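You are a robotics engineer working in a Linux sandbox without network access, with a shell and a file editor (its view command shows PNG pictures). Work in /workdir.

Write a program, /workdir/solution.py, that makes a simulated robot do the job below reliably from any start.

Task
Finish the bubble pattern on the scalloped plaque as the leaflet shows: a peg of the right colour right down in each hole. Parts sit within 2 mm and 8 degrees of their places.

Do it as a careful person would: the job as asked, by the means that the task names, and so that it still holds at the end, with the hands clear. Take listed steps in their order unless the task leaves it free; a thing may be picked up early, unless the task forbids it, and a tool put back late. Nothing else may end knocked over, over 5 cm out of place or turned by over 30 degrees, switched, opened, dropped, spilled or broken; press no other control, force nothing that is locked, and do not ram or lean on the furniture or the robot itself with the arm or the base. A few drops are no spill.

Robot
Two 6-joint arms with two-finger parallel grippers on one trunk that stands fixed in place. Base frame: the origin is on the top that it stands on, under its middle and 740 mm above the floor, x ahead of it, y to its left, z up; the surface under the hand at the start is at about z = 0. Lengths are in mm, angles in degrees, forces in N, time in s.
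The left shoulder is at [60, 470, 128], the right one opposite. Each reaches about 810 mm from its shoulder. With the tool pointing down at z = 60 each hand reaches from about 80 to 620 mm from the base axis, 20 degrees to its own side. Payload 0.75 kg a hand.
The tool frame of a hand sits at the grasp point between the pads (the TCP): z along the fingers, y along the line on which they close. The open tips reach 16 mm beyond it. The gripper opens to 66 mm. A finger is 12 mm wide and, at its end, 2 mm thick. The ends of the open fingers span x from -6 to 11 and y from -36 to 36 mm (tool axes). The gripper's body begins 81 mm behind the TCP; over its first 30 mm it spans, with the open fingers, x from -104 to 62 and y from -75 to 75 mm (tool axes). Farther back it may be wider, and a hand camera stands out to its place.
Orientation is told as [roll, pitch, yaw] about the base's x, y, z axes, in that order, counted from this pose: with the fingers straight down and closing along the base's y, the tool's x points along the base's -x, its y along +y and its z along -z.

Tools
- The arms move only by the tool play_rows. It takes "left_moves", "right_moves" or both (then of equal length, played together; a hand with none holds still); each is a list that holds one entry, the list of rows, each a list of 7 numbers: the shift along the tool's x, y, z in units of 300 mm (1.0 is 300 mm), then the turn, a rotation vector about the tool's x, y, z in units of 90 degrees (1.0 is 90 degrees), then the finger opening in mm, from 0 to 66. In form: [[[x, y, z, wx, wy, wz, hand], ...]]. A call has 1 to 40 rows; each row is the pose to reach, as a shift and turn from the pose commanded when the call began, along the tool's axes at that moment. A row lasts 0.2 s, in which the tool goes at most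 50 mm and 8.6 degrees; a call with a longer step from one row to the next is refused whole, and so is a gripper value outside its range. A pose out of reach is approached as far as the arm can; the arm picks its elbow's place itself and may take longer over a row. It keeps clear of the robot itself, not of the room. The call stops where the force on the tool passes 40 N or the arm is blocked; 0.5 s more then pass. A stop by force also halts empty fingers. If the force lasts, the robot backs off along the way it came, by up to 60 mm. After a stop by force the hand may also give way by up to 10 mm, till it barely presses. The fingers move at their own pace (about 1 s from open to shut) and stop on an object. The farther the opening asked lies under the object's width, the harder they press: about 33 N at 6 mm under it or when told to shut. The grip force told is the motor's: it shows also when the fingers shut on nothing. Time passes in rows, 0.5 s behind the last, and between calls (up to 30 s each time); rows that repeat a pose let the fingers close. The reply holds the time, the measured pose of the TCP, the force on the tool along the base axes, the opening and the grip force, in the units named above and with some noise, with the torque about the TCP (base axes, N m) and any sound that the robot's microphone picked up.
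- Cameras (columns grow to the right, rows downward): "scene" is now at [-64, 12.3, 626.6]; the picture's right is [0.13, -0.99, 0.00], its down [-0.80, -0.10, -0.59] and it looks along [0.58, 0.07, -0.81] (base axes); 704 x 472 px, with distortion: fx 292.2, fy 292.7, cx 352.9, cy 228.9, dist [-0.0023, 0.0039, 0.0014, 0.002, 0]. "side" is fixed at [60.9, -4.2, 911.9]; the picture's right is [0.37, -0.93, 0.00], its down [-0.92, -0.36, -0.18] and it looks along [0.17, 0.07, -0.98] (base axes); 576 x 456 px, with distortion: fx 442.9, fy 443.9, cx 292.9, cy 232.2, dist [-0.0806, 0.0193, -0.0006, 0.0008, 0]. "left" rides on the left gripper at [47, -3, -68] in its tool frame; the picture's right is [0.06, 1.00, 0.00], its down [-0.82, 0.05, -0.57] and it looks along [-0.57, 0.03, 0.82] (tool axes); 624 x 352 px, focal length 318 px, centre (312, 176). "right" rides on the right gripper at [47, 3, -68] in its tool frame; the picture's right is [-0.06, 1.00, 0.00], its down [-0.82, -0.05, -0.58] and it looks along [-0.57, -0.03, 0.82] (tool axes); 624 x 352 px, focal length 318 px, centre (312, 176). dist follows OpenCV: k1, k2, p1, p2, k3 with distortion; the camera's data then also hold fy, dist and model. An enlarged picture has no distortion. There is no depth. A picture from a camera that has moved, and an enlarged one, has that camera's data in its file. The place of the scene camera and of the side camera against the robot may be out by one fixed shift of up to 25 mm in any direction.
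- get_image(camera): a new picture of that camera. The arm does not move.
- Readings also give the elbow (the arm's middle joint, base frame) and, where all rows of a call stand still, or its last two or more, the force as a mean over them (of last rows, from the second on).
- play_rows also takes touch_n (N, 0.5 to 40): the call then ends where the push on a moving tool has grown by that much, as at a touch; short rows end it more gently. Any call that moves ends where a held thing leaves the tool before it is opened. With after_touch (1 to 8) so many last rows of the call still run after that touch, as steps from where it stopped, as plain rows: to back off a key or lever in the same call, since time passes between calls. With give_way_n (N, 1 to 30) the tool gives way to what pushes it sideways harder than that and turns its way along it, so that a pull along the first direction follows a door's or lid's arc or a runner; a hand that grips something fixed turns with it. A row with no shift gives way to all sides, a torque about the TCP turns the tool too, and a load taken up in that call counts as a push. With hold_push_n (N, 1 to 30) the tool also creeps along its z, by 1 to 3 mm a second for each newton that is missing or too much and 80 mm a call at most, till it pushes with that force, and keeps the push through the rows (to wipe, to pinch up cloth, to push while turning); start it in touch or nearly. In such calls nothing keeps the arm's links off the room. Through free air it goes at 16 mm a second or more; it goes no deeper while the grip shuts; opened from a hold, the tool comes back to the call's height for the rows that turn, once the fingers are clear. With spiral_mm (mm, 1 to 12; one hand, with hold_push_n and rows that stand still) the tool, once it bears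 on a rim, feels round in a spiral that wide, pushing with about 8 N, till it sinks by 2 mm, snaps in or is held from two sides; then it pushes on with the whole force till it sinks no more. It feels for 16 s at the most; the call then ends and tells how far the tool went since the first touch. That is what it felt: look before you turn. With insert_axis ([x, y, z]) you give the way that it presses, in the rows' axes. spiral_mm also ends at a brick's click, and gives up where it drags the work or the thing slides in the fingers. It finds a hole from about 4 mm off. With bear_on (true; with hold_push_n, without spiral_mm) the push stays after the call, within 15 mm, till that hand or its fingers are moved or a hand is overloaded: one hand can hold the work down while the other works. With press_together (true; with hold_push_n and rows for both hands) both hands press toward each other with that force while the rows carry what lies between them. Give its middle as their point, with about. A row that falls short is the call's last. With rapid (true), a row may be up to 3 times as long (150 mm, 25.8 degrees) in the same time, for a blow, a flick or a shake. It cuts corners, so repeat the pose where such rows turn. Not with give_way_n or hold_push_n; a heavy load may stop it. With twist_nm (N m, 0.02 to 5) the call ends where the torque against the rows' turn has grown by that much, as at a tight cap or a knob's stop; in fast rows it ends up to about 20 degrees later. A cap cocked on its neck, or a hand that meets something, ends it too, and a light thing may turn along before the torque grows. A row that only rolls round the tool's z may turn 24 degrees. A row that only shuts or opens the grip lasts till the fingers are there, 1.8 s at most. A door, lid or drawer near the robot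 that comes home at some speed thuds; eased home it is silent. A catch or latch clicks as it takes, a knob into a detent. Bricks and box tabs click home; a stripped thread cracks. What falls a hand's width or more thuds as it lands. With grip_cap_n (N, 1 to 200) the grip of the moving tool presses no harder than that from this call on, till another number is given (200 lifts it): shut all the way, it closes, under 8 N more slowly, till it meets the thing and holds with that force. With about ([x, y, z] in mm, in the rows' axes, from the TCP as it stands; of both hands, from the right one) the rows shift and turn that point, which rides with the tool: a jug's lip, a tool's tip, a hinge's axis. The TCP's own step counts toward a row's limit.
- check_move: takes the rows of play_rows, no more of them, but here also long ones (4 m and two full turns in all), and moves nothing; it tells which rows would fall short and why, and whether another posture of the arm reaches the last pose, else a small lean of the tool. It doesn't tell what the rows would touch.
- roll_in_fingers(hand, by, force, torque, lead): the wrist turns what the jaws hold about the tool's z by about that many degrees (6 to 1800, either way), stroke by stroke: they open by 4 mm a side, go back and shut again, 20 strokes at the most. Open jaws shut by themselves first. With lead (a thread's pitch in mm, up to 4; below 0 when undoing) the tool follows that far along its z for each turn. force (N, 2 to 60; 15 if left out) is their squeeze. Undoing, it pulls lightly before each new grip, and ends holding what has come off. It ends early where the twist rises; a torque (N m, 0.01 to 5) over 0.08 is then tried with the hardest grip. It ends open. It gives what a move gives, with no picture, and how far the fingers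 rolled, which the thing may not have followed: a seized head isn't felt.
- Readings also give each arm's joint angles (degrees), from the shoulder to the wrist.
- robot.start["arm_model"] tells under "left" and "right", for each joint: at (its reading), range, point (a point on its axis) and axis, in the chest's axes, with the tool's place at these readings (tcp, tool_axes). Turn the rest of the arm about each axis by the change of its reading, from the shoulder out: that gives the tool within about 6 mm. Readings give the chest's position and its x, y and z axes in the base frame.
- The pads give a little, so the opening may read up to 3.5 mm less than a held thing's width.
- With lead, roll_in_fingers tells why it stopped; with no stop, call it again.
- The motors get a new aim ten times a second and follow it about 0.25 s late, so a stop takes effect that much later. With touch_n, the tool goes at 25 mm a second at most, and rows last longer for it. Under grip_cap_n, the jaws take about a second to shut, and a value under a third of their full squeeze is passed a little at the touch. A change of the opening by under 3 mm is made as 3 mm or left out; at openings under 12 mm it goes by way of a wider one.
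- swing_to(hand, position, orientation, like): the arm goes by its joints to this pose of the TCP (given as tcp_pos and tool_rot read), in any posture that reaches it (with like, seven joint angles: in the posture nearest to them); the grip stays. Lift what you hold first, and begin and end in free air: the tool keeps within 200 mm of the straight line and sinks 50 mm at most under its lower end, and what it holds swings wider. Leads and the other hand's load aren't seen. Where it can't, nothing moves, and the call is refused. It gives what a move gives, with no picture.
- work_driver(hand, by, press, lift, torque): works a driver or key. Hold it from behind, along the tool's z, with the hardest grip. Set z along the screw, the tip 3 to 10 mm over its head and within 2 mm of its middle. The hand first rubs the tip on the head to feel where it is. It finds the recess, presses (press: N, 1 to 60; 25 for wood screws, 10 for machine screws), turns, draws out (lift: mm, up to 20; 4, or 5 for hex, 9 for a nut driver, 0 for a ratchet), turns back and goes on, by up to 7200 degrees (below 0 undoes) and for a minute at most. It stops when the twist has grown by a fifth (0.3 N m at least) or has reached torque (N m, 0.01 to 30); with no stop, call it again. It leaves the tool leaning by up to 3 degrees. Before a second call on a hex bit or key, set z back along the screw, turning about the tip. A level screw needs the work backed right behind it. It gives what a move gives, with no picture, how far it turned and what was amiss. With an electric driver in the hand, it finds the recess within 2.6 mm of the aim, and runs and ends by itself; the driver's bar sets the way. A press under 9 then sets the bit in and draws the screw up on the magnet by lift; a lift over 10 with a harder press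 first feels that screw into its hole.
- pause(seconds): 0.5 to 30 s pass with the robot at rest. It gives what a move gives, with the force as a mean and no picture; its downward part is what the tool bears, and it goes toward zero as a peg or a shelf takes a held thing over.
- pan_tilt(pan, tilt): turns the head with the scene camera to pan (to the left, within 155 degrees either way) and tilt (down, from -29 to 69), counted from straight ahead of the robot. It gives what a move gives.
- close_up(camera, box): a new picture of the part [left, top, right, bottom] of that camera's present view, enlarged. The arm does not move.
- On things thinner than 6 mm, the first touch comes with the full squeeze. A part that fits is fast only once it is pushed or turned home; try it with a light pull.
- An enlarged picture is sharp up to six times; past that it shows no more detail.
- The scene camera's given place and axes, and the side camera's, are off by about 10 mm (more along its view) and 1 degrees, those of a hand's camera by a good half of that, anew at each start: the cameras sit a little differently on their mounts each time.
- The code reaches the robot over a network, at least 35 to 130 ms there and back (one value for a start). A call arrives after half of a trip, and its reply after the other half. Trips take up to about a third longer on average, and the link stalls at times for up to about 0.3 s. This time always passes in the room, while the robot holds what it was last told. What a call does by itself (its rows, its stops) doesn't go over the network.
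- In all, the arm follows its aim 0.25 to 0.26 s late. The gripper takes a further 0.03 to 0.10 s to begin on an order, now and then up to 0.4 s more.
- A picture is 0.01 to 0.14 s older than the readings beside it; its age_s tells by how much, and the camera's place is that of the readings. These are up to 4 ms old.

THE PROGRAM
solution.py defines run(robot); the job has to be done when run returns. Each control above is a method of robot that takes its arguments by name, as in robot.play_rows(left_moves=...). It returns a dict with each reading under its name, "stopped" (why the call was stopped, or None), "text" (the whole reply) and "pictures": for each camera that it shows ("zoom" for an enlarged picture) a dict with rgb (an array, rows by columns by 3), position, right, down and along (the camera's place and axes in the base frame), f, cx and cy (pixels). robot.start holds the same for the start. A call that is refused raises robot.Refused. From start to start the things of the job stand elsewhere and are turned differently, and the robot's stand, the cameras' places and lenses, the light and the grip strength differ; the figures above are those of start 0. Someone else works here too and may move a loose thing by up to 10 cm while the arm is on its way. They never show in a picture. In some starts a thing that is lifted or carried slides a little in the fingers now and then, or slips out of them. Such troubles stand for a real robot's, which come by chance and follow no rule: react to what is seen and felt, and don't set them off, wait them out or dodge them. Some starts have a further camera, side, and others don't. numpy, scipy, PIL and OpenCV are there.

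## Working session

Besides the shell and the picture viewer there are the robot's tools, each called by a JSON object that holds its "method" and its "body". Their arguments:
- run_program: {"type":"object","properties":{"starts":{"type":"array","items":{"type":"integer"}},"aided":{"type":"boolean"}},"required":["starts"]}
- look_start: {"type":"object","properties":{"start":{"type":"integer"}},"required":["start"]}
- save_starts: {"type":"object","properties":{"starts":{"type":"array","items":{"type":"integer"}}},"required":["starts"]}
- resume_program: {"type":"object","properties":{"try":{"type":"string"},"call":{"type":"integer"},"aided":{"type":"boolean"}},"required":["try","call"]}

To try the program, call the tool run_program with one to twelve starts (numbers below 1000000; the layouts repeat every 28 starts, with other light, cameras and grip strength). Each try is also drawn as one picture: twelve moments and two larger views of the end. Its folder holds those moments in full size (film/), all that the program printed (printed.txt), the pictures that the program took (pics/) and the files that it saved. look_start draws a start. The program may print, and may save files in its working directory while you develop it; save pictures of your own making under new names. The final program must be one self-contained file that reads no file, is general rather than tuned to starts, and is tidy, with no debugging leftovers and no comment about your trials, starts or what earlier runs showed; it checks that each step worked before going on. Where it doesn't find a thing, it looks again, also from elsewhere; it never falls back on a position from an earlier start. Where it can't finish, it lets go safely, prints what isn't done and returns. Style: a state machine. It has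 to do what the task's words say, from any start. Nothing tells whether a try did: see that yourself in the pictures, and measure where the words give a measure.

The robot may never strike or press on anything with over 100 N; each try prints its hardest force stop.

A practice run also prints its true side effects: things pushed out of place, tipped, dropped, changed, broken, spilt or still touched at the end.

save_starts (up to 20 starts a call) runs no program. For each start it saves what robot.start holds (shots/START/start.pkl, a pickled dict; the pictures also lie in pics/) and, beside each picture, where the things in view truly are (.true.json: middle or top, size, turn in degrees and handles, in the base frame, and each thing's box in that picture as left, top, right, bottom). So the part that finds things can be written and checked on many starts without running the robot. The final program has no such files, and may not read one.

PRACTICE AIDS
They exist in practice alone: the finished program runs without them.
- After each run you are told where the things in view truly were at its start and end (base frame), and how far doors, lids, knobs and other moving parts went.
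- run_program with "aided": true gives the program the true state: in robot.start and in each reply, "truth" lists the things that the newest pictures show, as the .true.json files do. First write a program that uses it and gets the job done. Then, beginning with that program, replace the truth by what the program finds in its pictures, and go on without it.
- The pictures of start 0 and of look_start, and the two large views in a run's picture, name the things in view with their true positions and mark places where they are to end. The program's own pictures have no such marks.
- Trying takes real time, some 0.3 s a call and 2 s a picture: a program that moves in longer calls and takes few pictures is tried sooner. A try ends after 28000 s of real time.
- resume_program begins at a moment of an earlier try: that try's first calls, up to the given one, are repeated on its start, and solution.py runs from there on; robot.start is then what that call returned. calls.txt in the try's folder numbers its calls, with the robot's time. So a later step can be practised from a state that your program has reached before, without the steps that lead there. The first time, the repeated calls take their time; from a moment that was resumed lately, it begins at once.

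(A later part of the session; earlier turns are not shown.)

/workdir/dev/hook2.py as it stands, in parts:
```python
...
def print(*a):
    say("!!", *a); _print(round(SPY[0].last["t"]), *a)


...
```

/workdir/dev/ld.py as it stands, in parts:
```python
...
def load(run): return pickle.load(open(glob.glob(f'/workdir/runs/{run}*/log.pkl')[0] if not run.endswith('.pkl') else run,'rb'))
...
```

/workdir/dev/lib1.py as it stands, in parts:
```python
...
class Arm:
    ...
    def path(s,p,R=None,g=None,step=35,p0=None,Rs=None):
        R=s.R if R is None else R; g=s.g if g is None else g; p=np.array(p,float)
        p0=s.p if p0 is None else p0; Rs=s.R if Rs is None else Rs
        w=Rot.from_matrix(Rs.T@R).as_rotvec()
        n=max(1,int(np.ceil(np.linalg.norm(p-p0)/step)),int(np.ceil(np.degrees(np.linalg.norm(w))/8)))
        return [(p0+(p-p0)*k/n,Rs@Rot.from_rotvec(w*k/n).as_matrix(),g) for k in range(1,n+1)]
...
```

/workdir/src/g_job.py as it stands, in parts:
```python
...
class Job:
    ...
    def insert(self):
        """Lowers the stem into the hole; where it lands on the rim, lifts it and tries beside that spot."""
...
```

```bash
cd /workdir; cat src/g_job.py
```

```text
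# ---------------------------------------------------------------- the job

State = enum.Enum("State", "START FIND_PLAQUE CALIBRATE SURVEY SEARCH CHOOSE MEASURE PICK HAND_OVER INSPECT "
                           "AIM INSERT RELEASE SET_DOWN RECOVER FINISH")
HEAD_TURNS = [(0, 62), (25, 55), (-25, 55), (0, 42)]
TABLE_TILES = [((x - 145, y - 145), (x + 145, y + 145)) for x in (75, 365) for y in (-290, 0, 290)]
CALIBRATION_VIEWS = [(0, 0, 230), (-55, 0, 200), (-45, -18, 190), (0, -22, 190), (0, 18, 220), (50, 12, 200), (55, -10, 180), (0, 0, 160)]
PECKS = [(0, 0), (0, 0), (1.9, 0), (-1.9, 0), (0.9, 1.7), (-0.9, -1.7), (-0.9, 1.7), (0.9, -1.7), (3.6, 0), (-3.6, 0)]
HAND_DOUBT = np.array([1.0, 1.0, 1.0, 4.0, 4.0, 3.0])
MOST_SETBACKS = 24


class Job:
    """The state machine: each state is the method of that name, and returns the next state."""

    def __init__(self, robot):
        self.robot = robot
        self.arms = [Arm(robot, side) for side in ("left", "right")]
        self.arms[0].partner, self.arms[1].partner = self.arms[::-1]
        self.head, self.room = Head(robot), Room()
        self.plan = Planner(self.room)
        self.peg = self.grasp = self.held = self.hole = self.entry = self.mouth = None
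        self.calibrated = self.up_to_date = self.by_stem = False
        self.inspections = self.searches = self.setbacks = self.surveys = 0
        self.misses, self.given_up = [], set()

    def run(self):
        state = State.START
        while state is not None:
            try:
                state = getattr(self, state.name.lower())()
            except (Trouble, self.robot.Refused) as trouble:
                print(f"{state.name}: {trouble}")
                self.setbacks, self.plan.variety = self.setbacks + 1, 1.5
                state = State.RECOVER if self.setbacks < MOST_SETBACKS else State.FINISH

    # ---- getting ready

    def start(self):
        for arm in self.arms:
            arm.swing(arm.joints_for(parked(arm)))
            if arm.width < 60:
                arm.grip(66)
        return State.FIND_PLAQUE

    def find_plaque(self):
        self.room.plaque = self.sight_plaque()[0]
        self.note_furniture()
        return State.CALIBRATE

    def sight_plaque(self):
        """Looks for the plaque with the head: its frame, and the sighting with the camera's pose in that frame."""
        for turn in HEAD_TURNS:
            self.head.turn(*turn)
            guesses = [] if self.room.plaque is None else [(self.room.plaque.pos[:2], 150)]
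            for middle, half in guesses + [((265, 0), 215), ((265, 190), 190), ((265, -190), 190)]:
                seen = Sighting(self.head.look_over(np.subtract(middle, half), np.add(middle, half)), 35)
                camera = (self.room.plaque and seen.confirm(self.room.plaque, 20)) or seen.search()
                if camera is not None:
                    return flat_fit(MARKS[seen.marks], seen.points[seen.spots]), seen, camera
        raise Trouble("the plaque is nowhere to be seen")

    def note_furniture(self):
        self.room.holders = find_holders(self.head.whole, self.room.plaque)
        self.room.leaflet = find_leaflet(self.head.whole, self.room.plaque) or self.room.leaflet

    def calibrate(self):
        """Each hand views the plaque from several sides, which ties both arms and all cameras to one frame."""
        before, shots = self.room.plaque, []
        for arm in self.arms:
            for spin, lean, distance in CALIBRATION_VIEWS:
                pose = self.plan.viewpoint(arm, before.pos, spin, distance, lean)
                if pose is not None:
                    self.plan.travel(arm, pose)
                    seen = Sighting(arm.look())
                    if seen.search() is not None:
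                        shots.append((arm, seen))
            self.plan.park(arm)
        self.room.plaque, seen, camera = self.sight_plaque()
        if np.linalg.norm(self.room.plaque @ MARKS - before @ MARKS, axis=1).max() > 2.5:
            raise Trouble("the plaque was moved")
        if any(sum(arm is viewer for viewer, _ in shots) < 4 for arm in self.arms):
            raise Trouble("too few views show the plaque")
        plaque, miss = fit_arms(shots, before)
        if miss > 1.0:
            raise Trouble("the views of the plaque disagree")
        self.room.plaque, self.calibrated = plaque, True
        self.head.error = seen.view.told.inverse() @ plaque @ camera
        return State.SURVEY

    # ---- finding pegs

    def survey(self):
        """Looks over the whole table with the head: the plaque, what is in its holes, and every loose peg."""
        room = self.room
        for arm in self.arms:
            self.plan.park(arm, low=arm is self.arm and self.held is not None)
        room.plaque, seen, _ = self.sight_plaque()
        room.filled = {hole for hole in range(len(HOLES)) if is_there(room.seated(hole), seen.view)}
        self.head.survey()
        self.note_furniture()
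        room.loose = []
        for low, high in TABLE_TILES:
            self.note_heads(self.head.look_over(np.subtract(low, 14), np.add(high, 14)), low, high, 0.6)
        self.up_to_date = True
        return State.CHOOSE if self.held is None else State.AIM

    def note_heads(self, view, low, high, least):
        """Adds the pegs that a view shows in a rectangle of the table to the loose ones."""
        room, places = self.room, level_grid(low, high, 20.0)
        for _, colour, place in find_heads(view, HEADS, places[~room.behind_leaflet(places)], least):
            level = HOLDER_TOP + 7 if room.on_holder(place) else BOARD + 7 if room.on_plaque(place) else 15.0
            place = view.on_level(view.project(place), level) - 2 * UP
            known = [peg.middle for peg in room.loose] + [room.seated(hole).middle for hole in room.filled]
            if all(np.linalg.norm((place - other)[:2]) > 12 for other in known):
                room.loose.append(Peg.at(colour, place))

    def search(self):
        """Looks for a missing peg from elsewhere: with the head turned, and then with the hands."""
        self.searches += 1
        if self.searches == 1:
            for turn, side in ((HEAD_TURNS[1], 1), (HEAD_TURNS[2], -1)):
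                self.head.turn(*turn)
                for x, y in itertools.product((0, 280, 560), (130 * side, 410 * side)):
                    low, high = (x - 140, y - 140), (x + 140, y + 140)
                    self.note_heads(self.head.look_over(np.subtract(low, 14), np.add(high, 14)), low, high, 0.52)
            return State.CHOOSE
        for arm in self.arms:
            arm.grip(66)
            for x, y in ((110, 260), (110, 70), (290, 70), (290, 260), (450, 300)):
                point = np.array([x, y * arm.outward, 15.0])
                pose = self.plan.viewpoint(arm, point, 0, 290, -15)
                if pose is not None:
                    self.plan.travel(arm, pose)
                    self.note_heads(arm.look(), point[:2] - 125, point[:2] + 125, 0.5)
            self.plan.park(arm)
        return State.CHOOSE

    def missed(self, peg):
        """How often a peg at this place could not be taken."""
        return sum(np.linalg.norm((peg.middle - place)[:2]) < 9 for place in self.misses)

    def choose(self):
        """Takes the colours in the leaflet's order, and picks a peg and the hand for it."""
        colour = next((colour for colour in PATTERN if self.room.empty(colour) and colour not in self.given_up), None)
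        pegs = [peg for peg in self.room.loose if peg.colour == colour and self.missed(peg) < 4]
        if not pegs and not self.up_to_date:
            return State.SURVEY
        if colour is None:
            return State.FINISH
        if self.searches < 2 and all(self.missed(peg) > 1 for peg in pegs):
            return State.SEARCH
        if not pegs:
            self.given_up.add(colour)
            return State.CHOOSE
        self.peg = min(pegs, key=lambda peg: (self.missed(peg), not self.room.on_plaque(peg.middle), peg.middle[1] * self.arm.outward < 0))
        near, far = sorted(self.arms, key=lambda arm: np.linalg.norm(self.peg.middle - arm.kin.shoulder))
        self.arm = far if self.missed(self.peg) % 2 and np.linalg.norm(self.peg.middle - far.kin.shoulder) < 600 else near
        self.plan.park(self.arm.partner)
        return State.MEASURE

    def measure(self):
        """Views the chosen peg from two sides, or three if it does not stand upright, and plans the grasp."""
        arm, room, guess = self.arm, self.room, self.peg
        self.misses.append(guess.middle)
        self.up_to_date, arm.opening = False, 66.0
        patches, peg = [], None
        for spin, lean in ((-55, 0), (55, 0), (0, 18), (140, -10), (-140, -10)):
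            pose = self.plan.viewpoint(arm, guess.middle, spin, 160, lean)
            if pose is None:
                continue
            self.plan.travel(arm, pose)
            patches += self.spot(guess, arm.look_at(guess.middle, 42))
            if not patches and spin > 0:
                break
            if len(patches) >= 2:
                peg, sure = room.identify(guess.colour, patches)
                if sure or len(patches) == 4:
                    break
        if peg is None:
            raise Trouble(f"no {guess.colour} peg is at {guess.middle[:2].round()}")
        room.loose.remove(guess)
        for hole in room.empty(peg.colour):
            if peg.axis[2] > 0.99 and np.linalg.norm(peg.middle - room.seated(hole).middle) < 2.2:
                room.filled.add(hole)
                return State.CHOOSE
        room.loose.append(peg)
        self.peg, (self.grasp, self.by_stem) = peg, self.plan.grasp(arm, peg)
        return State.PICK

    def spot(self, guess, view):
        """A list with the patch of the view round the peg that is near the guess, or an empty one."""
        places = level_grid(guess.middle[:2] - 27, guess.middle[:2] + 27, guess.middle[2] + 2, 1.0)
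        heads = [(score - np.linalg.norm(place - guess.middle) / 80, place)
                 for score, colour, place in find_heads(view, HEADS, places, 0.36) if colour == guess.colour]
        return [Patch(view, max(heads, key=lambda head: head[0])[1])] if heads else []

    # ---- taking pegs

    def in_hand(self):
        return Peg(self.peg.colour, self.arm.tool @ self.held)

    def holding(self, arm):
        """Whether the fingers stand as they do on the part of the peg that they are meant to hold."""
        width = 2 * (STEM_RADIUS if self.by_stem else self.peg.radius)
        return width - 4.0 < arm.width < width + 2.0 and arm.opening < width

    def close_on(self, arm, peg, pose, back):
        """Takes a last look at a peg from just before the grasp, closes on it, and returns its pose in the hand."""
        width = 2 * (STEM_RADIUS if self.by_stem else peg.radius)
        arm.opening = width + GRIP_ROOM
        if back is UP:
            self.plan.travel(arm, arm.funnel(pose, peg.middle, 26, back))
        else:
            self.plan.travel(arm, arm.funnel(pose, peg.middle, 50, back))
            arm.move(arm.funnel(pose, peg.middle, 26, back))
        seen, clear = locate(peg, arm.look_at(peg.middle), back)
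        if clear < 0.3:
            raise Trouble(f"the {peg.colour} peg is no longer there")
        pose = pose.shifted(seen.middle - peg.middle)
        arm.move(arm.funnel(pose, seen.middle, 12, back))
        for _ in range(3):
            arm.move(pose, pace=8)
            miss = np.abs(pose.inverse() @ arm.tool.pos)
            if (miss < (2.0, 1.0, 1.6)).all():
                break
        if miss.max() > 2.5:
            raise Trouble(f"the {arm.side} hand does not get down round the {peg.colour} peg")
        held = arm.tool.inverse() @ seen.pose
        arm.grip(0, rows=6)
        if not self.holding(arm):
            raise Trouble(f"the {arm.side} hand has not got hold of the {peg.colour} peg")
        return held.shifted([0, -held.pos[1], 0])

    def pick(self):
        arm = self.arm
        self.held, self.inspections = self.close_on(arm, self.peg, self.grasp, UP), 0
        self.room.loose.remove(self.peg)
        self.misses.pop()
        arm.move(arm.tool.shifted(13 * UP), pace=6, free=False)
        return State.HAND_OVER if self.by_stem else State.AIM

    def hand_over(self):
        """One hand offers the peg by its stem, and the other takes it by the head."""
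        giver, taker, colour = self.arm, self.arm.partner, self.peg.colour
        cost, meeting = self.plan.meeting(giver, self.peg, self.held.inverse())
        if not np.isfinite(cost):
            return State.SET_DOWN
        offer, pose = meeting
        self.plan.park(taker)
        self.plan.travel(giver, offer)
        peg, pose, taker.opening = self.in_hand(), pose.shifted((giver.tool @ self.held).pos - (offer @ self.held).pos), 66.0
        rots = [pose.rot @ rot_z(spin) @ rot_y(tilt) for tilt in (0, -20, 20) for spin in (-45, 45, 0, -90, 90)]
        patches = []
        for view in self.plan.two_views(taker, peg.middle, rots, (170, 200, 240)):
            self.plan.travel(taker, view)
            patches += self.spot(peg, taker.look_at(peg.middle, 42))
        if len(patches) < 2 or not self.holding(giver):
            raise Trouble(f"the {taker.side} hand does not see the peg that is offered")
        middle = triangulate(patches, [patch.centre for patch in patches])
        seen = match(Peg.at(colour, middle, peg.axis), patches, 4.0)[1]
        self.by_stem = False
        try:
            held = self.close_on(taker, seen, pose.shifted(seen.middle - peg.middle), -pose.rot[:, 2])
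        except Trouble:
            self.by_stem = True
            raise
        giver.grip(24, rows=4)
        giver.move(giver.tool.shifted(-30 * giver.tool.rot[:, 2]), pace=10, free=False)
        self.arm, self.held = taker, held
        return State.INSPECT

    def inspect(self):
        """The free hand looks at the held peg from two sides, since the holding hand cannot see the stem."""
        arm, helper = self.arm, self.arm.partner
        self.inspections += 1
        self.plan.park(helper)
        shown = Peg.at(self.peg.colour, np.array([260.0, 80.0 * arm.outward, 100.0]))
        pose = self.plan.round_peg(arm, shown, self.held.inverse(), arm.width)[1]
        if pose is None:
            return State.SET_DOWN
        self.plan.travel(arm, pose)
        peg, helper.opening, patches = self.in_hand(), 66.0, []
        rots = [tool_axes(helper.radial(peg.middle) + turn, lean) for turn in (-20, 35, -5, 20, 50) for lean in (42, 32, 52)]
        for view in self.plan.two_views(helper, peg.middle, rots, (200, 230, 260, 290, 330)):
            self.plan.travel(helper, view)
            patches.append(Patch(helper.look_at(peg.middle), peg.middle))
        self.plan.park(helper)
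        if len(patches) == 2:
            score, seen = max(orientations(peg, patches, 50.0), key=lambda found: found[0])
            if score > 0:
                self.held = arm.tool.inverse() @ seen.pose
        return State.AIM

    # ---- setting pegs

    def aim(self):
        """Hovers over the hole and measures, in the hand's own pictures, where the hole and the peg are."""
        arm, room = self.arm, self.room
        cost, placing = self.plan.placing(arm, self.peg.colour, self.held.inverse())
        if not np.isfinite(cost):
            return State.SET_DOWN
        self.hole, self.entry = placing
        expected = room.plaque @ HOLES[self.hole][1]
        self.up_to_date = False
        for height in (22, 60):
            self.plan.travel(arm, arm.funnel(self.entry, expected, 22).shifted(UP * (height - 22)))
            if not self.holding(arm):
                raise Trouble(f"the {self.peg.colour} peg has slipped")
            seen = Sighting(arm.look())
            camera = seen.confirm(room.plaque, 4, HAND_DOUBT)
            if camera is not None:
                break
        else:
            raise Trouble("the plaque is not where it was")
        self.mouth = seen.view.pose @ (camera.inverse() @ HOLES[self.hole][1])
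        if self.find_held(self.in_hand()) > 2.0 and self.inspections == 0:
            return State.INSPECT
        return State.INSERT

    def find_held(self, peg, level=None):
        """Corrects the peg's place in the hand by a picture; returns how far from `peg` it was found."""
        seen, clear = locate(peg, self.arm.look_at(peg.middle, 22), level)
        if clear < 0.25:
            return np.inf
        self.held = self.arm.tool.inverse() @ seen.pose
        return np.linalg.norm(seen.middle - peg.middle)

    def over_hole(self, offset, height):
        """The tool pose that has the end of the stem this far beside and above the mouth of the hole."""
        foot = self.held @ (-UP * (MIDDLE + STEM_LENGTH))
        return Pose(self.entry.rot, self.mouth + offset + UP * height - self.entry.rot @ foot)

    def stem_height(self):
        return (self.in_hand().point(-STEM_LENGTH) - self.mouth)[2]

    def lower(self, offset):
        """Lowers the stem beside the hole's middle by `offset` for as long as it follows; returns its height."""
        arm = self.arm
        for height in (9.0, 2.5):
            arm.move(arm.funnel(self.over_hole(offset, 0), self.mouth, height))
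        arm.move(self.over_hole(offset, 0), self.over_hole(offset, -3.0), free=False)
        depth = 3.0
        while self.stem_height() < 2.3 - depth and depth < STEM_LENGTH:
            depth += 2.45
            arm.move(arm.tool.shifted(-UP * max(depth + self.stem_height(), 0.5)), free=False)
        if not self.holding(arm):
            raise Trouble(f"the {self.peg.colour} peg has slipped")
        return self.stem_height()

    def insert(self):
        """Lowers the stem into the hole; where it lands on the rim, lifts it and tries beside that spot."""
        arm = self.arm
        for index, peck in enumerate(PECKS if self.inspections else PECKS[:4]):
            height = self.lower(-self.entry.rot[:, :2] @ peck * [1, 1, 0])
            entered = height < 3 - STEM_LENGTH
            if entered and self.find_held(Peg.at(self.peg.colour, self.mouth + UP * (MIDDLE + 1.5))) < 3.0:
                return State.RELEASE
            if index == 0 and height > -0.7:
                self.find_held(Peg(self.peg.colour, self.in_hand().pose.shifted(-height * UP)), UP)
            arm.move(arm.tool.shifted(UP * (9 - min(height, 0))), pace=6, free=False)
            if entered:
                break
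        return State.INSPECT if self.inspections < 2 else State.SET_DOWN

    def release(self):
        """Lets go, draws back, and checks that the peg is right down in its hole."""
        arm, peg = self.arm, Peg.at(self.peg.colour, self.mouth + MIDDLE * UP)
        self.let_go()
        arm.move(arm.tool.shifted(12 * UP), arm.funnel(self.entry, self.mouth, 22), pace=10, free=False)
        if not is_there(peg, arm.look_at(peg.middle)):
            raise Trouble(f"the {peg.colour} peg is not right down in its hole")
        self.room.filled.add(self.hole)
        self.searches, self.plan.variety = 0, 0.0
        return State.CHOOSE

    def let_go(self):
        self.held = None
        self.arm.grip(self.arm.width + RELEASE_ROOM + 1.5, rows=4)

    def set_down(self):
        """Lays the held peg on a free part of the table, to be taken afresh."""
        arm = self.arm
        spots = [arm.kin.shoulder * [1, 1, 0] + rot_z(-arm.outward * angle)[:, 0] * reach
                 for angle in range(20, 100, 8) for reach in (300, 345, 390)]
        poses = []
        for spot in spots:
            rot = tool_axes(arm.radial(spot))
            peg = Peg(self.peg.colour, Pose(rot, spot) @ self.held)
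            poses.append(Pose(rot, spot + UP * max(1.0 - peg.lowest, TIPS[2] + 3)))
        poses = [pose for pose in poses if arm.solve(pose) is not None]
        pose = max(poses, key=lambda pose: np.minimum(self.room.gaps(arm, pose, 40), 45).sum())
        self.plan.travel(arm, pose.shifted(12 * UP))
        arm.move(pose, free=False)
        self.let_go()
        raise Trouble(f"the {self.peg.colour} peg was put down")

    # ---- setbacks and the end

    def recover(self):
        """Opens the hands that hold nothing, draws them back, and starts again from a fresh look at the table."""
        if not self.calibrated:
            return State.START
        if self.held is not None and not self.holding(self.arm):
            self.held = None
        for arm in (self.arm.partner, self.arm):
            if (self.held is None or arm is not self.arm) and arm.opening < arm.width + 3:
                arm.grip(min(arm.width + GRIP_ROOM, 66), rows=4)
        if self.held is not None and self.by_stem:
            taker = self.arm.partner
            if np.linalg.norm(taker.tool.pos - self.arm.tool.pos) < 80:
                taker.move(taker.tool.shifted(-30 * taker.tool.rot[:, 2]), pace=10, free=False)
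            self.plan.park(taker)
            return State.SET_DOWN
        return State.SURVEY

    def finish(self):
        """Leaves both hands empty and clear of the table, and tells what is not done."""
        steps = [self.set_down] if self.held is not None and self.holding(self.arm) else []
        for step in steps + [functools.partial(self.plan.park, arm) for arm in self.arms if self.room.plaque is not None]:
            try:
                step()
            except (Trouble, self.robot.Refused) as trouble:
                print(f"FINISH: {trouble}")
        for colour in PATTERN:
            if self.room.empty(colour):
                print(f"Not done: {len(self.room.empty(colour))} {colour} hole(s) without a peg.")
        if len(self.room.filled) == len(HOLES):
            print("Done: every hole has its peg.")


def run(robot):
    Job(robot).run()
```

```bash
cd /workdir; ls runs | tail -12; for d in runs/026_start20 runs/026_start80; do echo == $d; grep -n -B14 -A14 '^!! \(PICK\|MEASURE\)' $d/trace.txt | cut -c1-220; done
```

```text
024_start49
024_start6
025_start1
026_start14
026_start20
026_start28
026_start58
026_start65
026_start66
026_start78
026_start80
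026_start82
== runs/026_start20
92-     move 133 z 24.8 miss [-0.7 -0.2  1.4] F [ 0.1 -1.9  4.3] w 14.3
93-     move 134 z 22.4 miss [ 0.6 -0.   0.2] F [2.3 0.7 4.7] w 14.3
94-     move 135 z 19.9 miss [ 0.1  0.3 -0.7] F [0.6 1.2 3.4] w 14.3
95-     move 136 z 17.5 miss [-0.2 -0.1  0.1] F [2.  1.4 6.1] w 14.3
96-   locate 42 shift [-0.3 -0.6 -0.4] clear 0.74 [true [297.0, -97.0, 18.0] tilt 0]
97-RELEASE call 138 t 264 right held [ 3.8  0.3 12.4] [  0.2  -0.  -57.3] hole 3
98-   locate 43 shift [-0.   0.1  0. ] clear 0.82 [true [297.0, -97.0, 16.0] tilt 0]
99-CHOOSE call 141 t 268 right
100-MEASURE call 141 t 268 right red [403.9 -75.2  13. ]
101-   orient 44 51:tilt 2@-117 z16 39:tilt 10@-80 z15 38:tilt 173@6 z13
102-   identify 45 2 True [403.4 -75.1  15.7] tilt 0@-94 [true [411.0, -72.0, 11.0] tilt 0]
103-   grasp head lean 0 [ 48.  40.  68.   3.  70. -82.]
104-PICK call 145 t 278 right
105-   locate 46 shift [-5.4 -2.2  0. ] clear 0.14 
106:!! PICK: the red peg is no longer there
107-RECOVER call 147 t 287 right
108-SURVEY call 149 t 290 right
109-   plaque 47 confirm 63 spots (62, 19, array([263.2, -43.7,  15. ]), 0.0)
110-   filled [0, 1, 2, 3] loose [('gr', 217, -250, 23), ('pi', 166, -188, 13), ('gr', 210, 118, 13), ('ye', 307, -293, 23), ('gr', 350, -247, 23), ('re', 399, -145, 13), ('re', 334, 229, 23), ('re', 390, 148, 23), ('ye'
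111-CHOOSE call 158 t 297 right
112-MEASURE call 158 t 297 right red [ 399.4 -144.7   13. ]
113-   orient 52 47:tilt 179@77 z7 35:tilt 10@-120 z10 35:tilt 2@171 z10
114-   identify 53 2 False [ 401.4 -144.9    6.9] tilt 179@77 [true [408.0, -142.0, 11.0] tilt 180]
115-   orient 54 76:tilt 179@9 z7 53:tilt 172@-124 z8 50:tilt 168@34 z7
116-   identify 55 3 True [ 401.6 -145.     7.4] tilt 179@9 [true [408.0, -142.0, 11.0] tilt 180]
117-   grasp stem lean 180 [  43.   29.   87.    2.   61. -129.]
118-PICK call 164 t 317 right
119-   locate 56 shift [-0.2  0.   0. ] clear 0.78 
120-     move 166 z 26.4 miss [-1.1  0.3 -0.3] F [-5.2 -5.7  1.4] w 17.5
== runs/026_start80
48-   plaque 28 confirm 18 spots (12, 2, array([302.6, -25.7,  14.7]), 0.1)
49-   locate 29 shift [0.3 0.3 0.3] clear 0.76 [true [379.0, -15.0, 48.0] tilt 7]
50-INSERT call 91 t 178 left held [ 3.4  0.4 13.6] [-11.9  -0.  -56. ] hole 2
51-     move 91 z 37.1 miss [-0.6  0.6  1.5] F [-6.9 14.3 -1.6] w 19.5
52-     move 92 z 30.5 miss [-0.   1.4  0.3] F [-6.7 11.8  0. ] w 19.5
53-     move 93 z 25.0 miss [-0.2  0.2 -0.1] F [0.2 0.5 2.3] w 19.5
54-     move 94 z 22.5 miss [-0.   0.3  0.8] F [ 3.  -3.3  3.3] w 19.5
55-     move 95 z 20.1 miss [-0.2 -0.3  0.6] F [ 1.3 -2.6  2.7] w 19.5
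56-     move 96 z 17.6 miss [ 0.3 -0.   1. ] F [ 1.2 -1.4  5.2] w 19.5
57-   locate 30 shift [-0.4  0.3 -0.4] clear 0.72 [true [378.0, -17.0, 20.0] tilt 2]
58-RELEASE call 98 t 186 left held [ 3.7  0.3 13.1] [-12.2   0.3 -56. ] hole 2
59-   locate 31 shift [0.3 0.5 0. ] clear 0.70 [true [378.0, -17.0, 17.0] tilt 0]
60-CHOOSE call 101 t 189 left
61-MEASURE call 102 t 197 right blue [ 148.  -275.3   13. ]
62:!! MEASURE: no blue peg is at [ 148. -275.]
63-RECOVER call 106 t 209 right
64-SURVEY call 108 t 213 right
65-   plaque 32 confirm 64 spots (62, 21, array([302.7, -26.4,  15.2]), 0.0)
66-   filled [1, 2] loose [('bl', 198, -293, 13), ('gr', 271, -223, 23), ('re', 313, -268, 23), ('ye', 356, -268, 23), ('gr', 400, -223, 23), ('re', 369, -182, 13), ('pi', 327, -186, 13), ('re', 409, 175, 23), ('ye', 281
67-CHOOSE call 117 t 219 right
68-MEASURE call 117 t 219 right blue [ 197.9 -293.5   13. ]
69-   orient 35 48:tilt 106@-21 z10 43:tilt 120@-18 z11 38:tilt 9@-8 z6
70-   identify 36 2 False [ 199.8 -294.1   10.1] tilt 106@-21 [true [202.0, -294.0, 12.0] tilt 110]
71-   orient 37 73:tilt 107@-21 z10 70:tilt 120@-21 z11 50:tilt 158@-71 z4
72-   identify 38 3 True [ 199.7 -294.    10.3] tilt 107@-21 [true [202.0, -294.0, 12.0] tilt 110]
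73-   grasp stem lean 120 [ 71.   8. 129. -17.  68. -95.]
74-PICK call 123 t 240 right
75-   locate 39 shift [-1.3  0.2  0. ] clear 0.63 
76-     move 125 z 22.2 miss [1.3 0.2 0.8] F [-1.8 -5.7  0.2] w 17.4
```

```bash
cd /workdir; ls start0/pics; cat dev/t.py; cat dev/tr.py
```

```text
000_left.json
000_left.png
000_right.json
000_right.png
000_scene.json
000_scene.png
000_side.json
000_side.png
import json,glob
def truth(i):
    out={}
    for f in glob.glob(f'shots/{i}/pics/*.true.json'):
        for t in json.load(open(f))['things']:
            out[(t['name'],tuple(t['centre']))]=t
    return list(out.values())
if __name__=='__main__':
  names=set()
  for i in range(28):
    T=truth(i)
    s=f'{i} n={sum("peg" in t["name"] for t in T)} '
    for t in T:
        names.add((t['name'],tuple(t['size'])))
        if 'peg' not in t['name']: s+=f"{t['name'][:8]}{[int(v) for v in t['centre'][:2]]}y{t['yaw']:.0f} "
        elif t['tilt']>0 or t['foot_top_z'][0]!=8: s+=f"| {t['name'][:4]}{[int(v) for v in t['centre']]}y{t['yaw']:.0f} t{t['tilt']} "
    print(s)
  print(names)
import sys; sys.path.insert(0,'/workdir/dev')
from ld import *
D=load(sys.argv[1]); last={}
for i,d in enumerate(D['log']):
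    for t in d.get('truth',[]):
        if 'peg' in t['name']: continue
        key=t['name']+(str(t['centre'][1]>0) if 'holder' in t['name'] else ''); v=np.array([*t['centre'][:2],t['yaw']])
        if key not in last or np.abs(v-last[key]).max()>1.5: print(i,d['call'],key,v); last[key]=v
```

```bash
cd /workdir; cat > dev/mv.py <<'E'
# list jumps of loose pegs in the truth of an aided run
import sys; sys.path.insert(0,'/workdir/dev')
from ld import *
D=load(sys.argv[1]); col=sys.argv[2]; lo,hi=int(sys.argv[3]),int(sys.argv[4])
for i,d in enumerate(D['log']):
    if lo<=i<=hi:
        T=[(t['centre'],t['tilt']) for t in d.get('truth',[]) if t['name'].startswith(col)]
        if T: print(i,d['call'],T)
E
cat dev/ld.py; python3 dev/mv.py 026_start20 red 141 160; python3 dev/mv.py 026_start80 blue 30 120 | cut -c1-200 | tail -32
```

```text
import sys; sys.path.insert(0,'/workdir')
import pickle, numpy as np, cv2, glob, types
from PIL import Image
S=types.ModuleType('S'); exec(compile(''.join(open(f).read() for f in sorted(glob.glob('/workdir/src/[a-z]_*.py'))),'all.py','exec'),S.__dict__)
np.set_printoptions(precision=2,suppress=True,linewidth=200)
def load(run): return pickle.load(open(glob.glob(f'/workdir/runs/{run}*/log.pkl')[0] if not run.endswith('.pkl') else run,'rb'))
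def pic(D,i,pose=None):
    p=dict(list(D['log'][i]['pictures'].values())[0])
    if 'png' in p: p['rgb']=cv2.imdecode(p['png'],cv2.IMREAD_COLOR)
    v=S.View(p)
    if pose is not None: v.pose=S.Pose(*pose)
    return v
def peg_of(p): return S.Peg(p[0],S.Pose(p[1],p[2]))
def patches_of(D,n): return [S.Patch(pic(D,i,pose),t) for i,pose,t in n['patches']]
def view(D,n):
    d=D['log'][n['at']-1]; v=S.View(list(d['pictures'].values())[0])
    if n.get('pose'): v.pose=S.Pose(*n['pose'])
    return v
def sheet(ims,cols,out='/workdir/dev/m.png'):
    H=max(i.shape[0] for i in ims); W=max(i.shape[1] for i in ims); rows=(len(ims)+cols-1)//cols
    o=np.zeros((rows*H,cols*W,3),np.uint8)
    for k,i in enumerate(ims): o[k//cols*H:k//cols*H+i.shape[0],k%cols*W:k%cols*W+i.shape[1]]=i
    Image.fromarray(o).save(out)
def replay(D,lo=0,hi=9999,out=None):
    class Rb: start=D['start']
    A={s:S.Arm(Rb,s) for s in('left','right')}
    for i,d in enumerate(D['log']):
        a=None
        if d['call']=='swing_to':
            a=A[d['args']['hand']]; a.aim=S.Pose(S.Rotation.from_euler('xyz',d['args']['orientation'],degrees=True).as_matrix()@S.TOOL_DOWN,d['args']['position']); n=0; c0=None
        elif d['call']=='play_rows':
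            s='left' if 'left_moves' in d['args'] else 'right'; a=A[s]; r=np.array(d['args'][s+'_moves'][0]); n=len(r); r=r[-1]; c0=a.kin.inverse(a.aim)
            a.aim=a.aim@S.Pose(S.rot_vec(r[3:6]*90),r[:3]*300)
        if a:
            q0=a.joints; a.read(d); qc=a.kin.inverse(a.aim)
            if qc is None: continue
            if out is not None: out.append(dict(i=i,side=a.side,n=n,q=a.joints,q0=q0,qc=qc,c0=c0,t=d['t'],kin=a.kin))
            elif lo<=i<hi: print(i,a.side[0],n,'q',a.joints.round(0),'dcmd',None if c0 is None else qc-c0,'moved',a.joints-q0,'lag',a.joints-qc)
def draw(peg,patch,g=0.7,size=None,col=(0,255,255)):
    im=(255*(np.clip(patch.rgb,0,255)/255.)**g).astype(np.uint8).copy()
    if peg is not None:
        pts,n,_=S.Outline(peg,patch).samples(9)
        for p in pts: cv2.circle(im,(int(p[0]*16),int(p[1]*16)),14,col,-1,cv2.LINE_AA,4)
    im=im[40:-40,40:-40]
    return im if size is None else cv2.resize(im,(size,size),interpolation=cv2.INTER_AREA)
def colour(t): return t['name'].split()[0]
141 play_rows [([339.0, 232.0, 19.0], 0), ([411.0, -72.0, 11.0], 0), ([398.0, 152.0, 19.0], 0), ([297.0, -97.0, 16.0], 0)]
142 close_up [([339.0, 232.0, 19.0], 0), ([411.0, -72.0, 11.0], 0), ([398.0, 152.0, 19.0], 0), ([297.0, -97.0, 16.0], 0)]
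143 play_rows [([339.0, 232.0, 19.0], 0), ([411.0, -72.0, 11.0], 0), ([398.0, 152.0, 19.0], 0), ([297.0, -97.0, 16.0], 0)]
144 close_up [([339.0, 232.0, 19.0], 0), ([411.0, -72.0, 11.0], 0), ([398.0, 152.0, 19.0], 0), ([297.0, -97.0, 16.0], 0)]
145 play_rows [([339.0, 232.0, 19.0], 0), ([408.0, -142.0, 11.0], 180), ([398.0, 152.0, 19.0], 0), ([297.0, -97.0, 16.0], 0)]
146 close_up [([339.0, 232.0, 19.0], 0), ([408.0, -142.0, 11.0], 180), ([398.0, 152.0, 19.0], 0), ([297.0, -97.0, 16.0], 0)]
147 play_rows [([339.0, 232.0, 19.0], 0), ([408.0, -142.0, 11.0], 180), ([398.0, 152.0, 19.0], 0), ([297.0, -97.0, 16.0], 0)]
148 play_rows [([339.0, 232.0, 19.0], 0), ([408.0, -142.0, 11.0], 180), ([398.0, 152.0, 19.0], 0), ([297.0, -97.0, 16.0], 0)]
149 play_rows [([339.0, 232.0, 19.0], 0), ([408.0, -142.0, 11.0], 180), ([398.0, 152.0, 19.0], 0), ([297.0, -97.0, 16.0], 0)]
150 close_up [([339.0, 232.0, 19.0], 0), ([408.0, -142.0, 11.0], 180), ([398.0, 152.0, 19.0], 0), ([297.0, -97.0, 16.0], 0)]
151 close_up [([339.0, 232.0, 19.0], 0), ([408.0, -142.0, 11.0], 180), ([398.0, 152.0, 19.0], 0), ([297.0, -97.0, 16.0], 0)]
152 close_up [([339.0, 232.0, 19.0], 0), ([408.0, -142.0, 11.0], 180), ([398.0, 152.0, 19.0], 0), ([297.0, -97.0, 16.0], 0)]
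153 close_up [([339.0, 232.0, 19.0], 0), ([408.0, -142.0, 11.0], 180), ([398.0, 152.0, 19.0], 0), ([297.0, -97.0, 16.0], 0)]
154 close_up [([339.0, 232.0, 19.0], 0), ([408.0, -142.0, 11.0], 180), ([398.0, 152.0, 19.0], 0), ([297.0, -97.0, 16.0], 0)]
155 close_up [([339.0, 232.0, 19.0], 0), ([408.0, -142.0, 11.0], 180), ([398.0, 152.0, 19.0], 0), ([297.0, -97.0, 16.0], 0)]
156 close_up [([339.0, 232.0, 19.0], 0), ([408.0, -142.0, 11.0], 180), ([398.0, 152.0, 19.0], 0), ([297.0, -97.0, 16.0], 0)]
157 close_up [([339.0, 232.0, 19.0], 0), ([408.0, -142.0, 11.0], 180), ([398.0, 152.0, 19.0], 0), ([297.0, -97.0, 16.0], 0)]
158 play_rows [([339.0, 232.0, 19.0], 0), ([408.0, -142.0, 11.0], 180), ([398.0, 152.0, 19.0], 0), ([297.0, -97.0, 16.0], 0)]
159 close_up [([339.0, 232.0, 19.0], 0), ([408.0, -142.0, 11.0], 180), ([398.0, 152.0, 19.0], 0), ([297.0, -97.0, 16.0], 0)]
160 play_rows [([339.0, 232.0, 19.0], 0), ([408.0, -142.0, 11.0], 180), ([398.0, 152.0, 19.0], 0), ([297.0, -97.0, 16.0], 0)]
89 get_image [([379.0, -15.0, 48.0], 7), ([151.0, -274.0, 12.0], 0), ([350.0, -43.0, 17.0], 0)]
90 close_up [([379.0, -15.0, 48.0], 7), ([151.0, -274.0, 12.0], 0), ([350.0, -43.0, 17.0], 0)]
91 play_rows [([380.0, -15.0, 37.0], 4), ([151.0, -274.0, 12.0], 0), ([350.0, -43.0, 17.0], 0)]
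92 play_rows [([380.0, -16.0, 30.0], 3), ([151.0, -274.0, 12.0], 0), ([350.0, -43.0, 17.0], 0)]
93 play_rows [([378.0, -17.0, 24.0], 2), ([151.0, -274.0, 12.0], 0), ([350.0, -43.0, 17.0], 0)]
94 play_rows [([378.0, -17.0, 22.0], 2), ([151.0, -274.0, 12.0], 0), ([350.0, -43.0, 17.0], 0)]
95 play_rows [([378.0, -17.0, 20.0], 2), ([151.0, -274.0, 12.0], 0), ([350.0, -43.0, 17.0], 0)]
96 play_rows [([378.0, -17.0, 17.0], 2), ([151.0, -274.0, 12.0], 0), ([350.0, -43.0, 17.0], 0)]
97 close_up [([378.0, -17.0, 17.0], 2), ([151.0, -274.0, 12.0], 0), ([350.0, -43.0, 17.0], 0)]
98 play_rows [([378.0, -17.0, 17.0], 0), ([151.0, -274.0, 12.0], 0), ([350.0, -43.0, 17.0], 0)]
99 play_rows [([378.0, -17.0, 17.0], 0), ([151.0, -274.0, 12.0], 0), ([350.0, -43.0, 17.0], 0)]
100 close_up [([378.0, -17.0, 17.0], 0), ([151.0, -274.0, 12.0], 0), ([350.0, -43.0, 17.0], 0)]
101 play_rows [([378.0, -17.0, 17.0], 0), ([151.0, -274.0, 12.0], 0), ([350.0, -43.0, 17.0], 0)]
102 play_rows [([378.0, -17.0, 17.0], 0), ([202.0, -294.0, 12.0], 110), ([350.0, -43.0, 17.0], 0)]
103 close_up [([378.0, -17.0, 17.0], 0), ([202.0, -294.0, 12.0], 110), ([350.0, -43.0, 17.0], 0)]
104 play_rows [([378.0, -17.0, 17.0], 0), ([202.0, -294.0, 12.0], 110), ([350.0, -43.0, 17.0], 0)]
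105 close_up [([378.0, -17.0, 17.0], 0), ([202.0, -294.0, 12.0], 110), ([350.0, -43.0, 17.0], 0)]
106 play_rows [([378.0, -17.0, 17.0], 0), ([202.0, -294.0, 12.0], 110), ([350.0, -43.0, 17.0], 0)]
107 play_rows [([378.0, -17.0, 17.0], 0), ([202.0, -294.0, 12.0], 110), ([350.0, -43.0, 17.0], 0)]
108 play_rows [([378.0, -17.0, 17.0], 0), ([202.0, -294.0, 12.0], 110), ([350.0, -43.0, 17.0], 0)]
109 close_up [([378.0, -17.0, 17.0], 0), ([202.0, -294.0, 12.0], 110), ([350.0, -43.0, 17.0], 0)]
110 close_up [([378.0, -17.0, 17.0], 0), ([202.0, -294.0, 12.0], 110), ([350.0, -43.0, 17.0], 0)]
111 close_up [([378.0, -17.0, 17.0], 0), ([202.0, -294.0, 12.0], 110), ([350.0, -43.0, 17.0], 0)]
112 close_up [([378.0, -17.0, 17.0], 0), ([202.0, -294.0, 12.0], 110), ([350.0, -43.0, 17.0], 0)]
113 close_up [([378.0, -17.0, 17.0], 0), ([202.0, -294.0, 12.0], 110), ([350.0, -43.0, 17.0], 0)]
114 close_up [([378.0, -17.0, 17.0], 0), ([202.0, -294.0, 12.0], 110), ([350.0, -43.0, 17.0], 0)]
115 close_up [([378.0, -17.0, 17.0], 0), ([202.0, -294.0, 12.0], 110), ([350.0, -43.0, 17.0], 0)]
116 close_up [([378.0, -17.0, 17.0], 0), ([202.0, -294.0, 12.0], 110), ([350.0, -43.0, 17.0], 0)]
117 play_rows [([378.0, -17.0, 17.0], 0), ([202.0, -294.0, 12.0], 110), ([350.0, -43.0, 17.0], 0)]
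118 close_up [([378.0, -17.0, 17.0], 0), ([202.0, -294.0, 12.0], 110), ([350.0, -43.0, 17.0], 0)]
119 play_rows [([378.0, -17.0, 17.0], 0), ([202.0, -294.0, 12.0], 110), ([350.0, -43.0, 17.0], 0)]
120 close_up [([378.0, -17.0, 17.0], 0), ([202.0, -294.0, 12.0], 110), ([350.0, -43.0, 17.0], 0)]
```

```bash
cd /workdir; cp -r src dev/src_026; awk 'length>120{print FILENAME":"FNR": "length}' src/*.py | wc -l; awk 'length>120{print FILENAME":"FNR": "$0}' src/*.py; cat dev/ed.py; python3 -m pyflakes --version; python3 -c "import black" ; python3 -c "import pycodestyle"
```

```text
26
src/b_arm.py:152:         return Pose(turn @ goal.rot, point + turn @ (goal.pos - point) + distance * (back + 0.2 * self.outward * across))
src/c_plaque.py:37:     count, labels, boxes, _ = cv2.connectedComponentsWithStats(ndimage.binary_fill_holes(mask).astype(np.uint8), connectivity=4)
src/c_plaque.py:63:     ratio = smooth / cv2.morphologyEx(cv2.GaussianBlur(smooth, (0, 0), 1.2), cv2.MORPH_CLOSE, np.ones((size, size), np.uint8))
src/c_plaque.py:123:             step = least_squares(lambda x: np.r_[(self.view.project(marks, start.nudged(x)) - pixels).ravel(), x / doubt],
src/d_pegs.py:10: DIRECTIONS = np.array([rot_z(137.508 * index) @ [np.sqrt(1 - z * z), 0, z] for index, z in enumerate(np.linspace(1, -1, 360))])
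src/d_pegs.py:69:         return np.array([(pixels @ normals.T - (corners * normals).sum(1)).max(1) for corners, _, _, normals in self.parts])
src/d_pegs.py:209:     support = np.array([sum(line_up(Peg.at(peg.colour, peg.middle, axis), patch)[0] for patch in patches) for axis in axes])
src/d_pegs.py:282:         found += [(score, colour, place) for score, place in zip(scores[scores > least], places[tinted][scores > least])]
src/e_room.py:26:         area, outline = cv2.intersectConvexConvex(*[view.on_level(hull, z)[:, :2].astype(np.float32) for z in (0, HOLDER_TOP)])
src/e_room.py:29:             if np.hypot(x - plaque.pos[0], y - plaque.pos[1]) > PLAQUE_RADIUS and max(size) < 195 and abs(y) < 410 and 0 < x < 600:
src/e_room.py:38:     tint = tints(pick(cv2.GaussianBlur(view.rgb.astype(np.float32), (0, 0), 0.8), view.project(cells))) - paper_tint(view, plaque)
src/e_room.py:58:     sections = [(15.7, -2, 8), (10, -4.5, 9.5), (5, -7, 11), (0, -9, 12), (-10, -13, 14), (-20, -17.5, 16), (-35, -24, 23), (-50, -30, 30)]
src/e_room.py:62:     ends = [(x, y, z, 8) for x, z in ((45, -62), (60, -80), (60, -110), (-60, -80), (-90, -83), (-104, -105), (-112, -122))
src/e_room.py:130:         if score > 8 * len(patches) and self.on_holder(upright.middle) and abs(upright.middle[2] - HOLDER_TOP - MIDDLE) < 3:
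src/e_room.py:134:         found = sorted(((score - 2 * max(self.footing(peg) - 1.5, 0), peg) for score, peg in found), key=lambda item: -item[0])
src/e_room.py:153:         gaps = [z, points[:, 1] - WALL_Y, outside(rim - PLAQUE_RADIUS, z - BOARD), outside(np.abs(rim - 97) - 6, z - BOARD - 3)]
src/e_room.py:154:         gaps += [outside(*(np.abs(frame.inverse() @ points)[:, :2] - half).T, z - HOLDER_TOP) for frame, half in self.holders]
src/f_plan.py:89:         plans = [(lean, self.round_peg(arm, peg, by_stem(lean), 2 * STEM_RADIUS + GRIP_ROOM)) for lean in range(-70, 71, 10)]
src/f_plan.py:94:         return cheapest([self.round_peg(arm, peg, by_head(lean), 2 * peg.radius + GRIP_ROOM) for lean in range(-150, 151, 15)])
src/f_plan.py:130:         rots = [tool_axes(arm.radial(point), lean + extra) @ rot_z(spin) for extra in (0, -10, 10, -20, 20, -30, 30, -40, 40, -50)]
src/g_job.py:9: CALIBRATION_VIEWS = [(0, 0, 230), (-55, 0, 200), (-45, -18, 190), (0, -22, 190), (0, 18, 220), (50, 12, 200), (55, -10, 180), (0, 0, 160)]
src/g_job.py:159:         self.peg = min(pegs, key=lambda peg: (self.missed(peg), not self.room.on_plaque(peg.middle), peg.middle[1] * self.arm.outward < 0))
src/g_job.py:161:         self.arm = far if self.missed(self.peg) % 2 and np.linalg.norm(self.peg.middle - far.kin.shoulder) < 600 else near
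src/g_job.py:255:         peg, pose, taker.opening = self.in_hand(), pose.shifted((giver.tool @ self.held).pos - (offer @ self.held).pos), 66.0
src/g_job.py:287:         rots = [tool_axes(helper.radial(peg.middle) + turn, lean) for turn in (-20, 35, -5, 20, 50) for lean in (42, 32, 52)]
src/g_job.py:423:         for step in steps + [functools.partial(self.plan.park, arm) for arm in self.arms if self.room.plaque is not None]:
def sub(f,a,b,c=1):
    f='/workdir/src/'+f; s=open(f).read(); assert s.count(a)>=1,(f,a); open(f,'w').write(s.replace(a,b) if c==0 else s.replace(a,b,c))
def between(f,a,b,new):
    f='/workdir/src/'+f; s=open(f).read(); i=s.index(a); j=s.index(b,i) if b else len(s); open(f,'w').write(s[:i]+new+s[j:])
python3.13: No module named pyflakes
Traceback (most recent call last):
  File "<string>", line 1, in <module>
    import black
ModuleNotFoundError: No module named 'black'
Traceback (most recent call last):
  File "<string>", line 1, in <module>
    import pycodestyle
ModuleNotFoundError: No module named 'pycodestyle'
```

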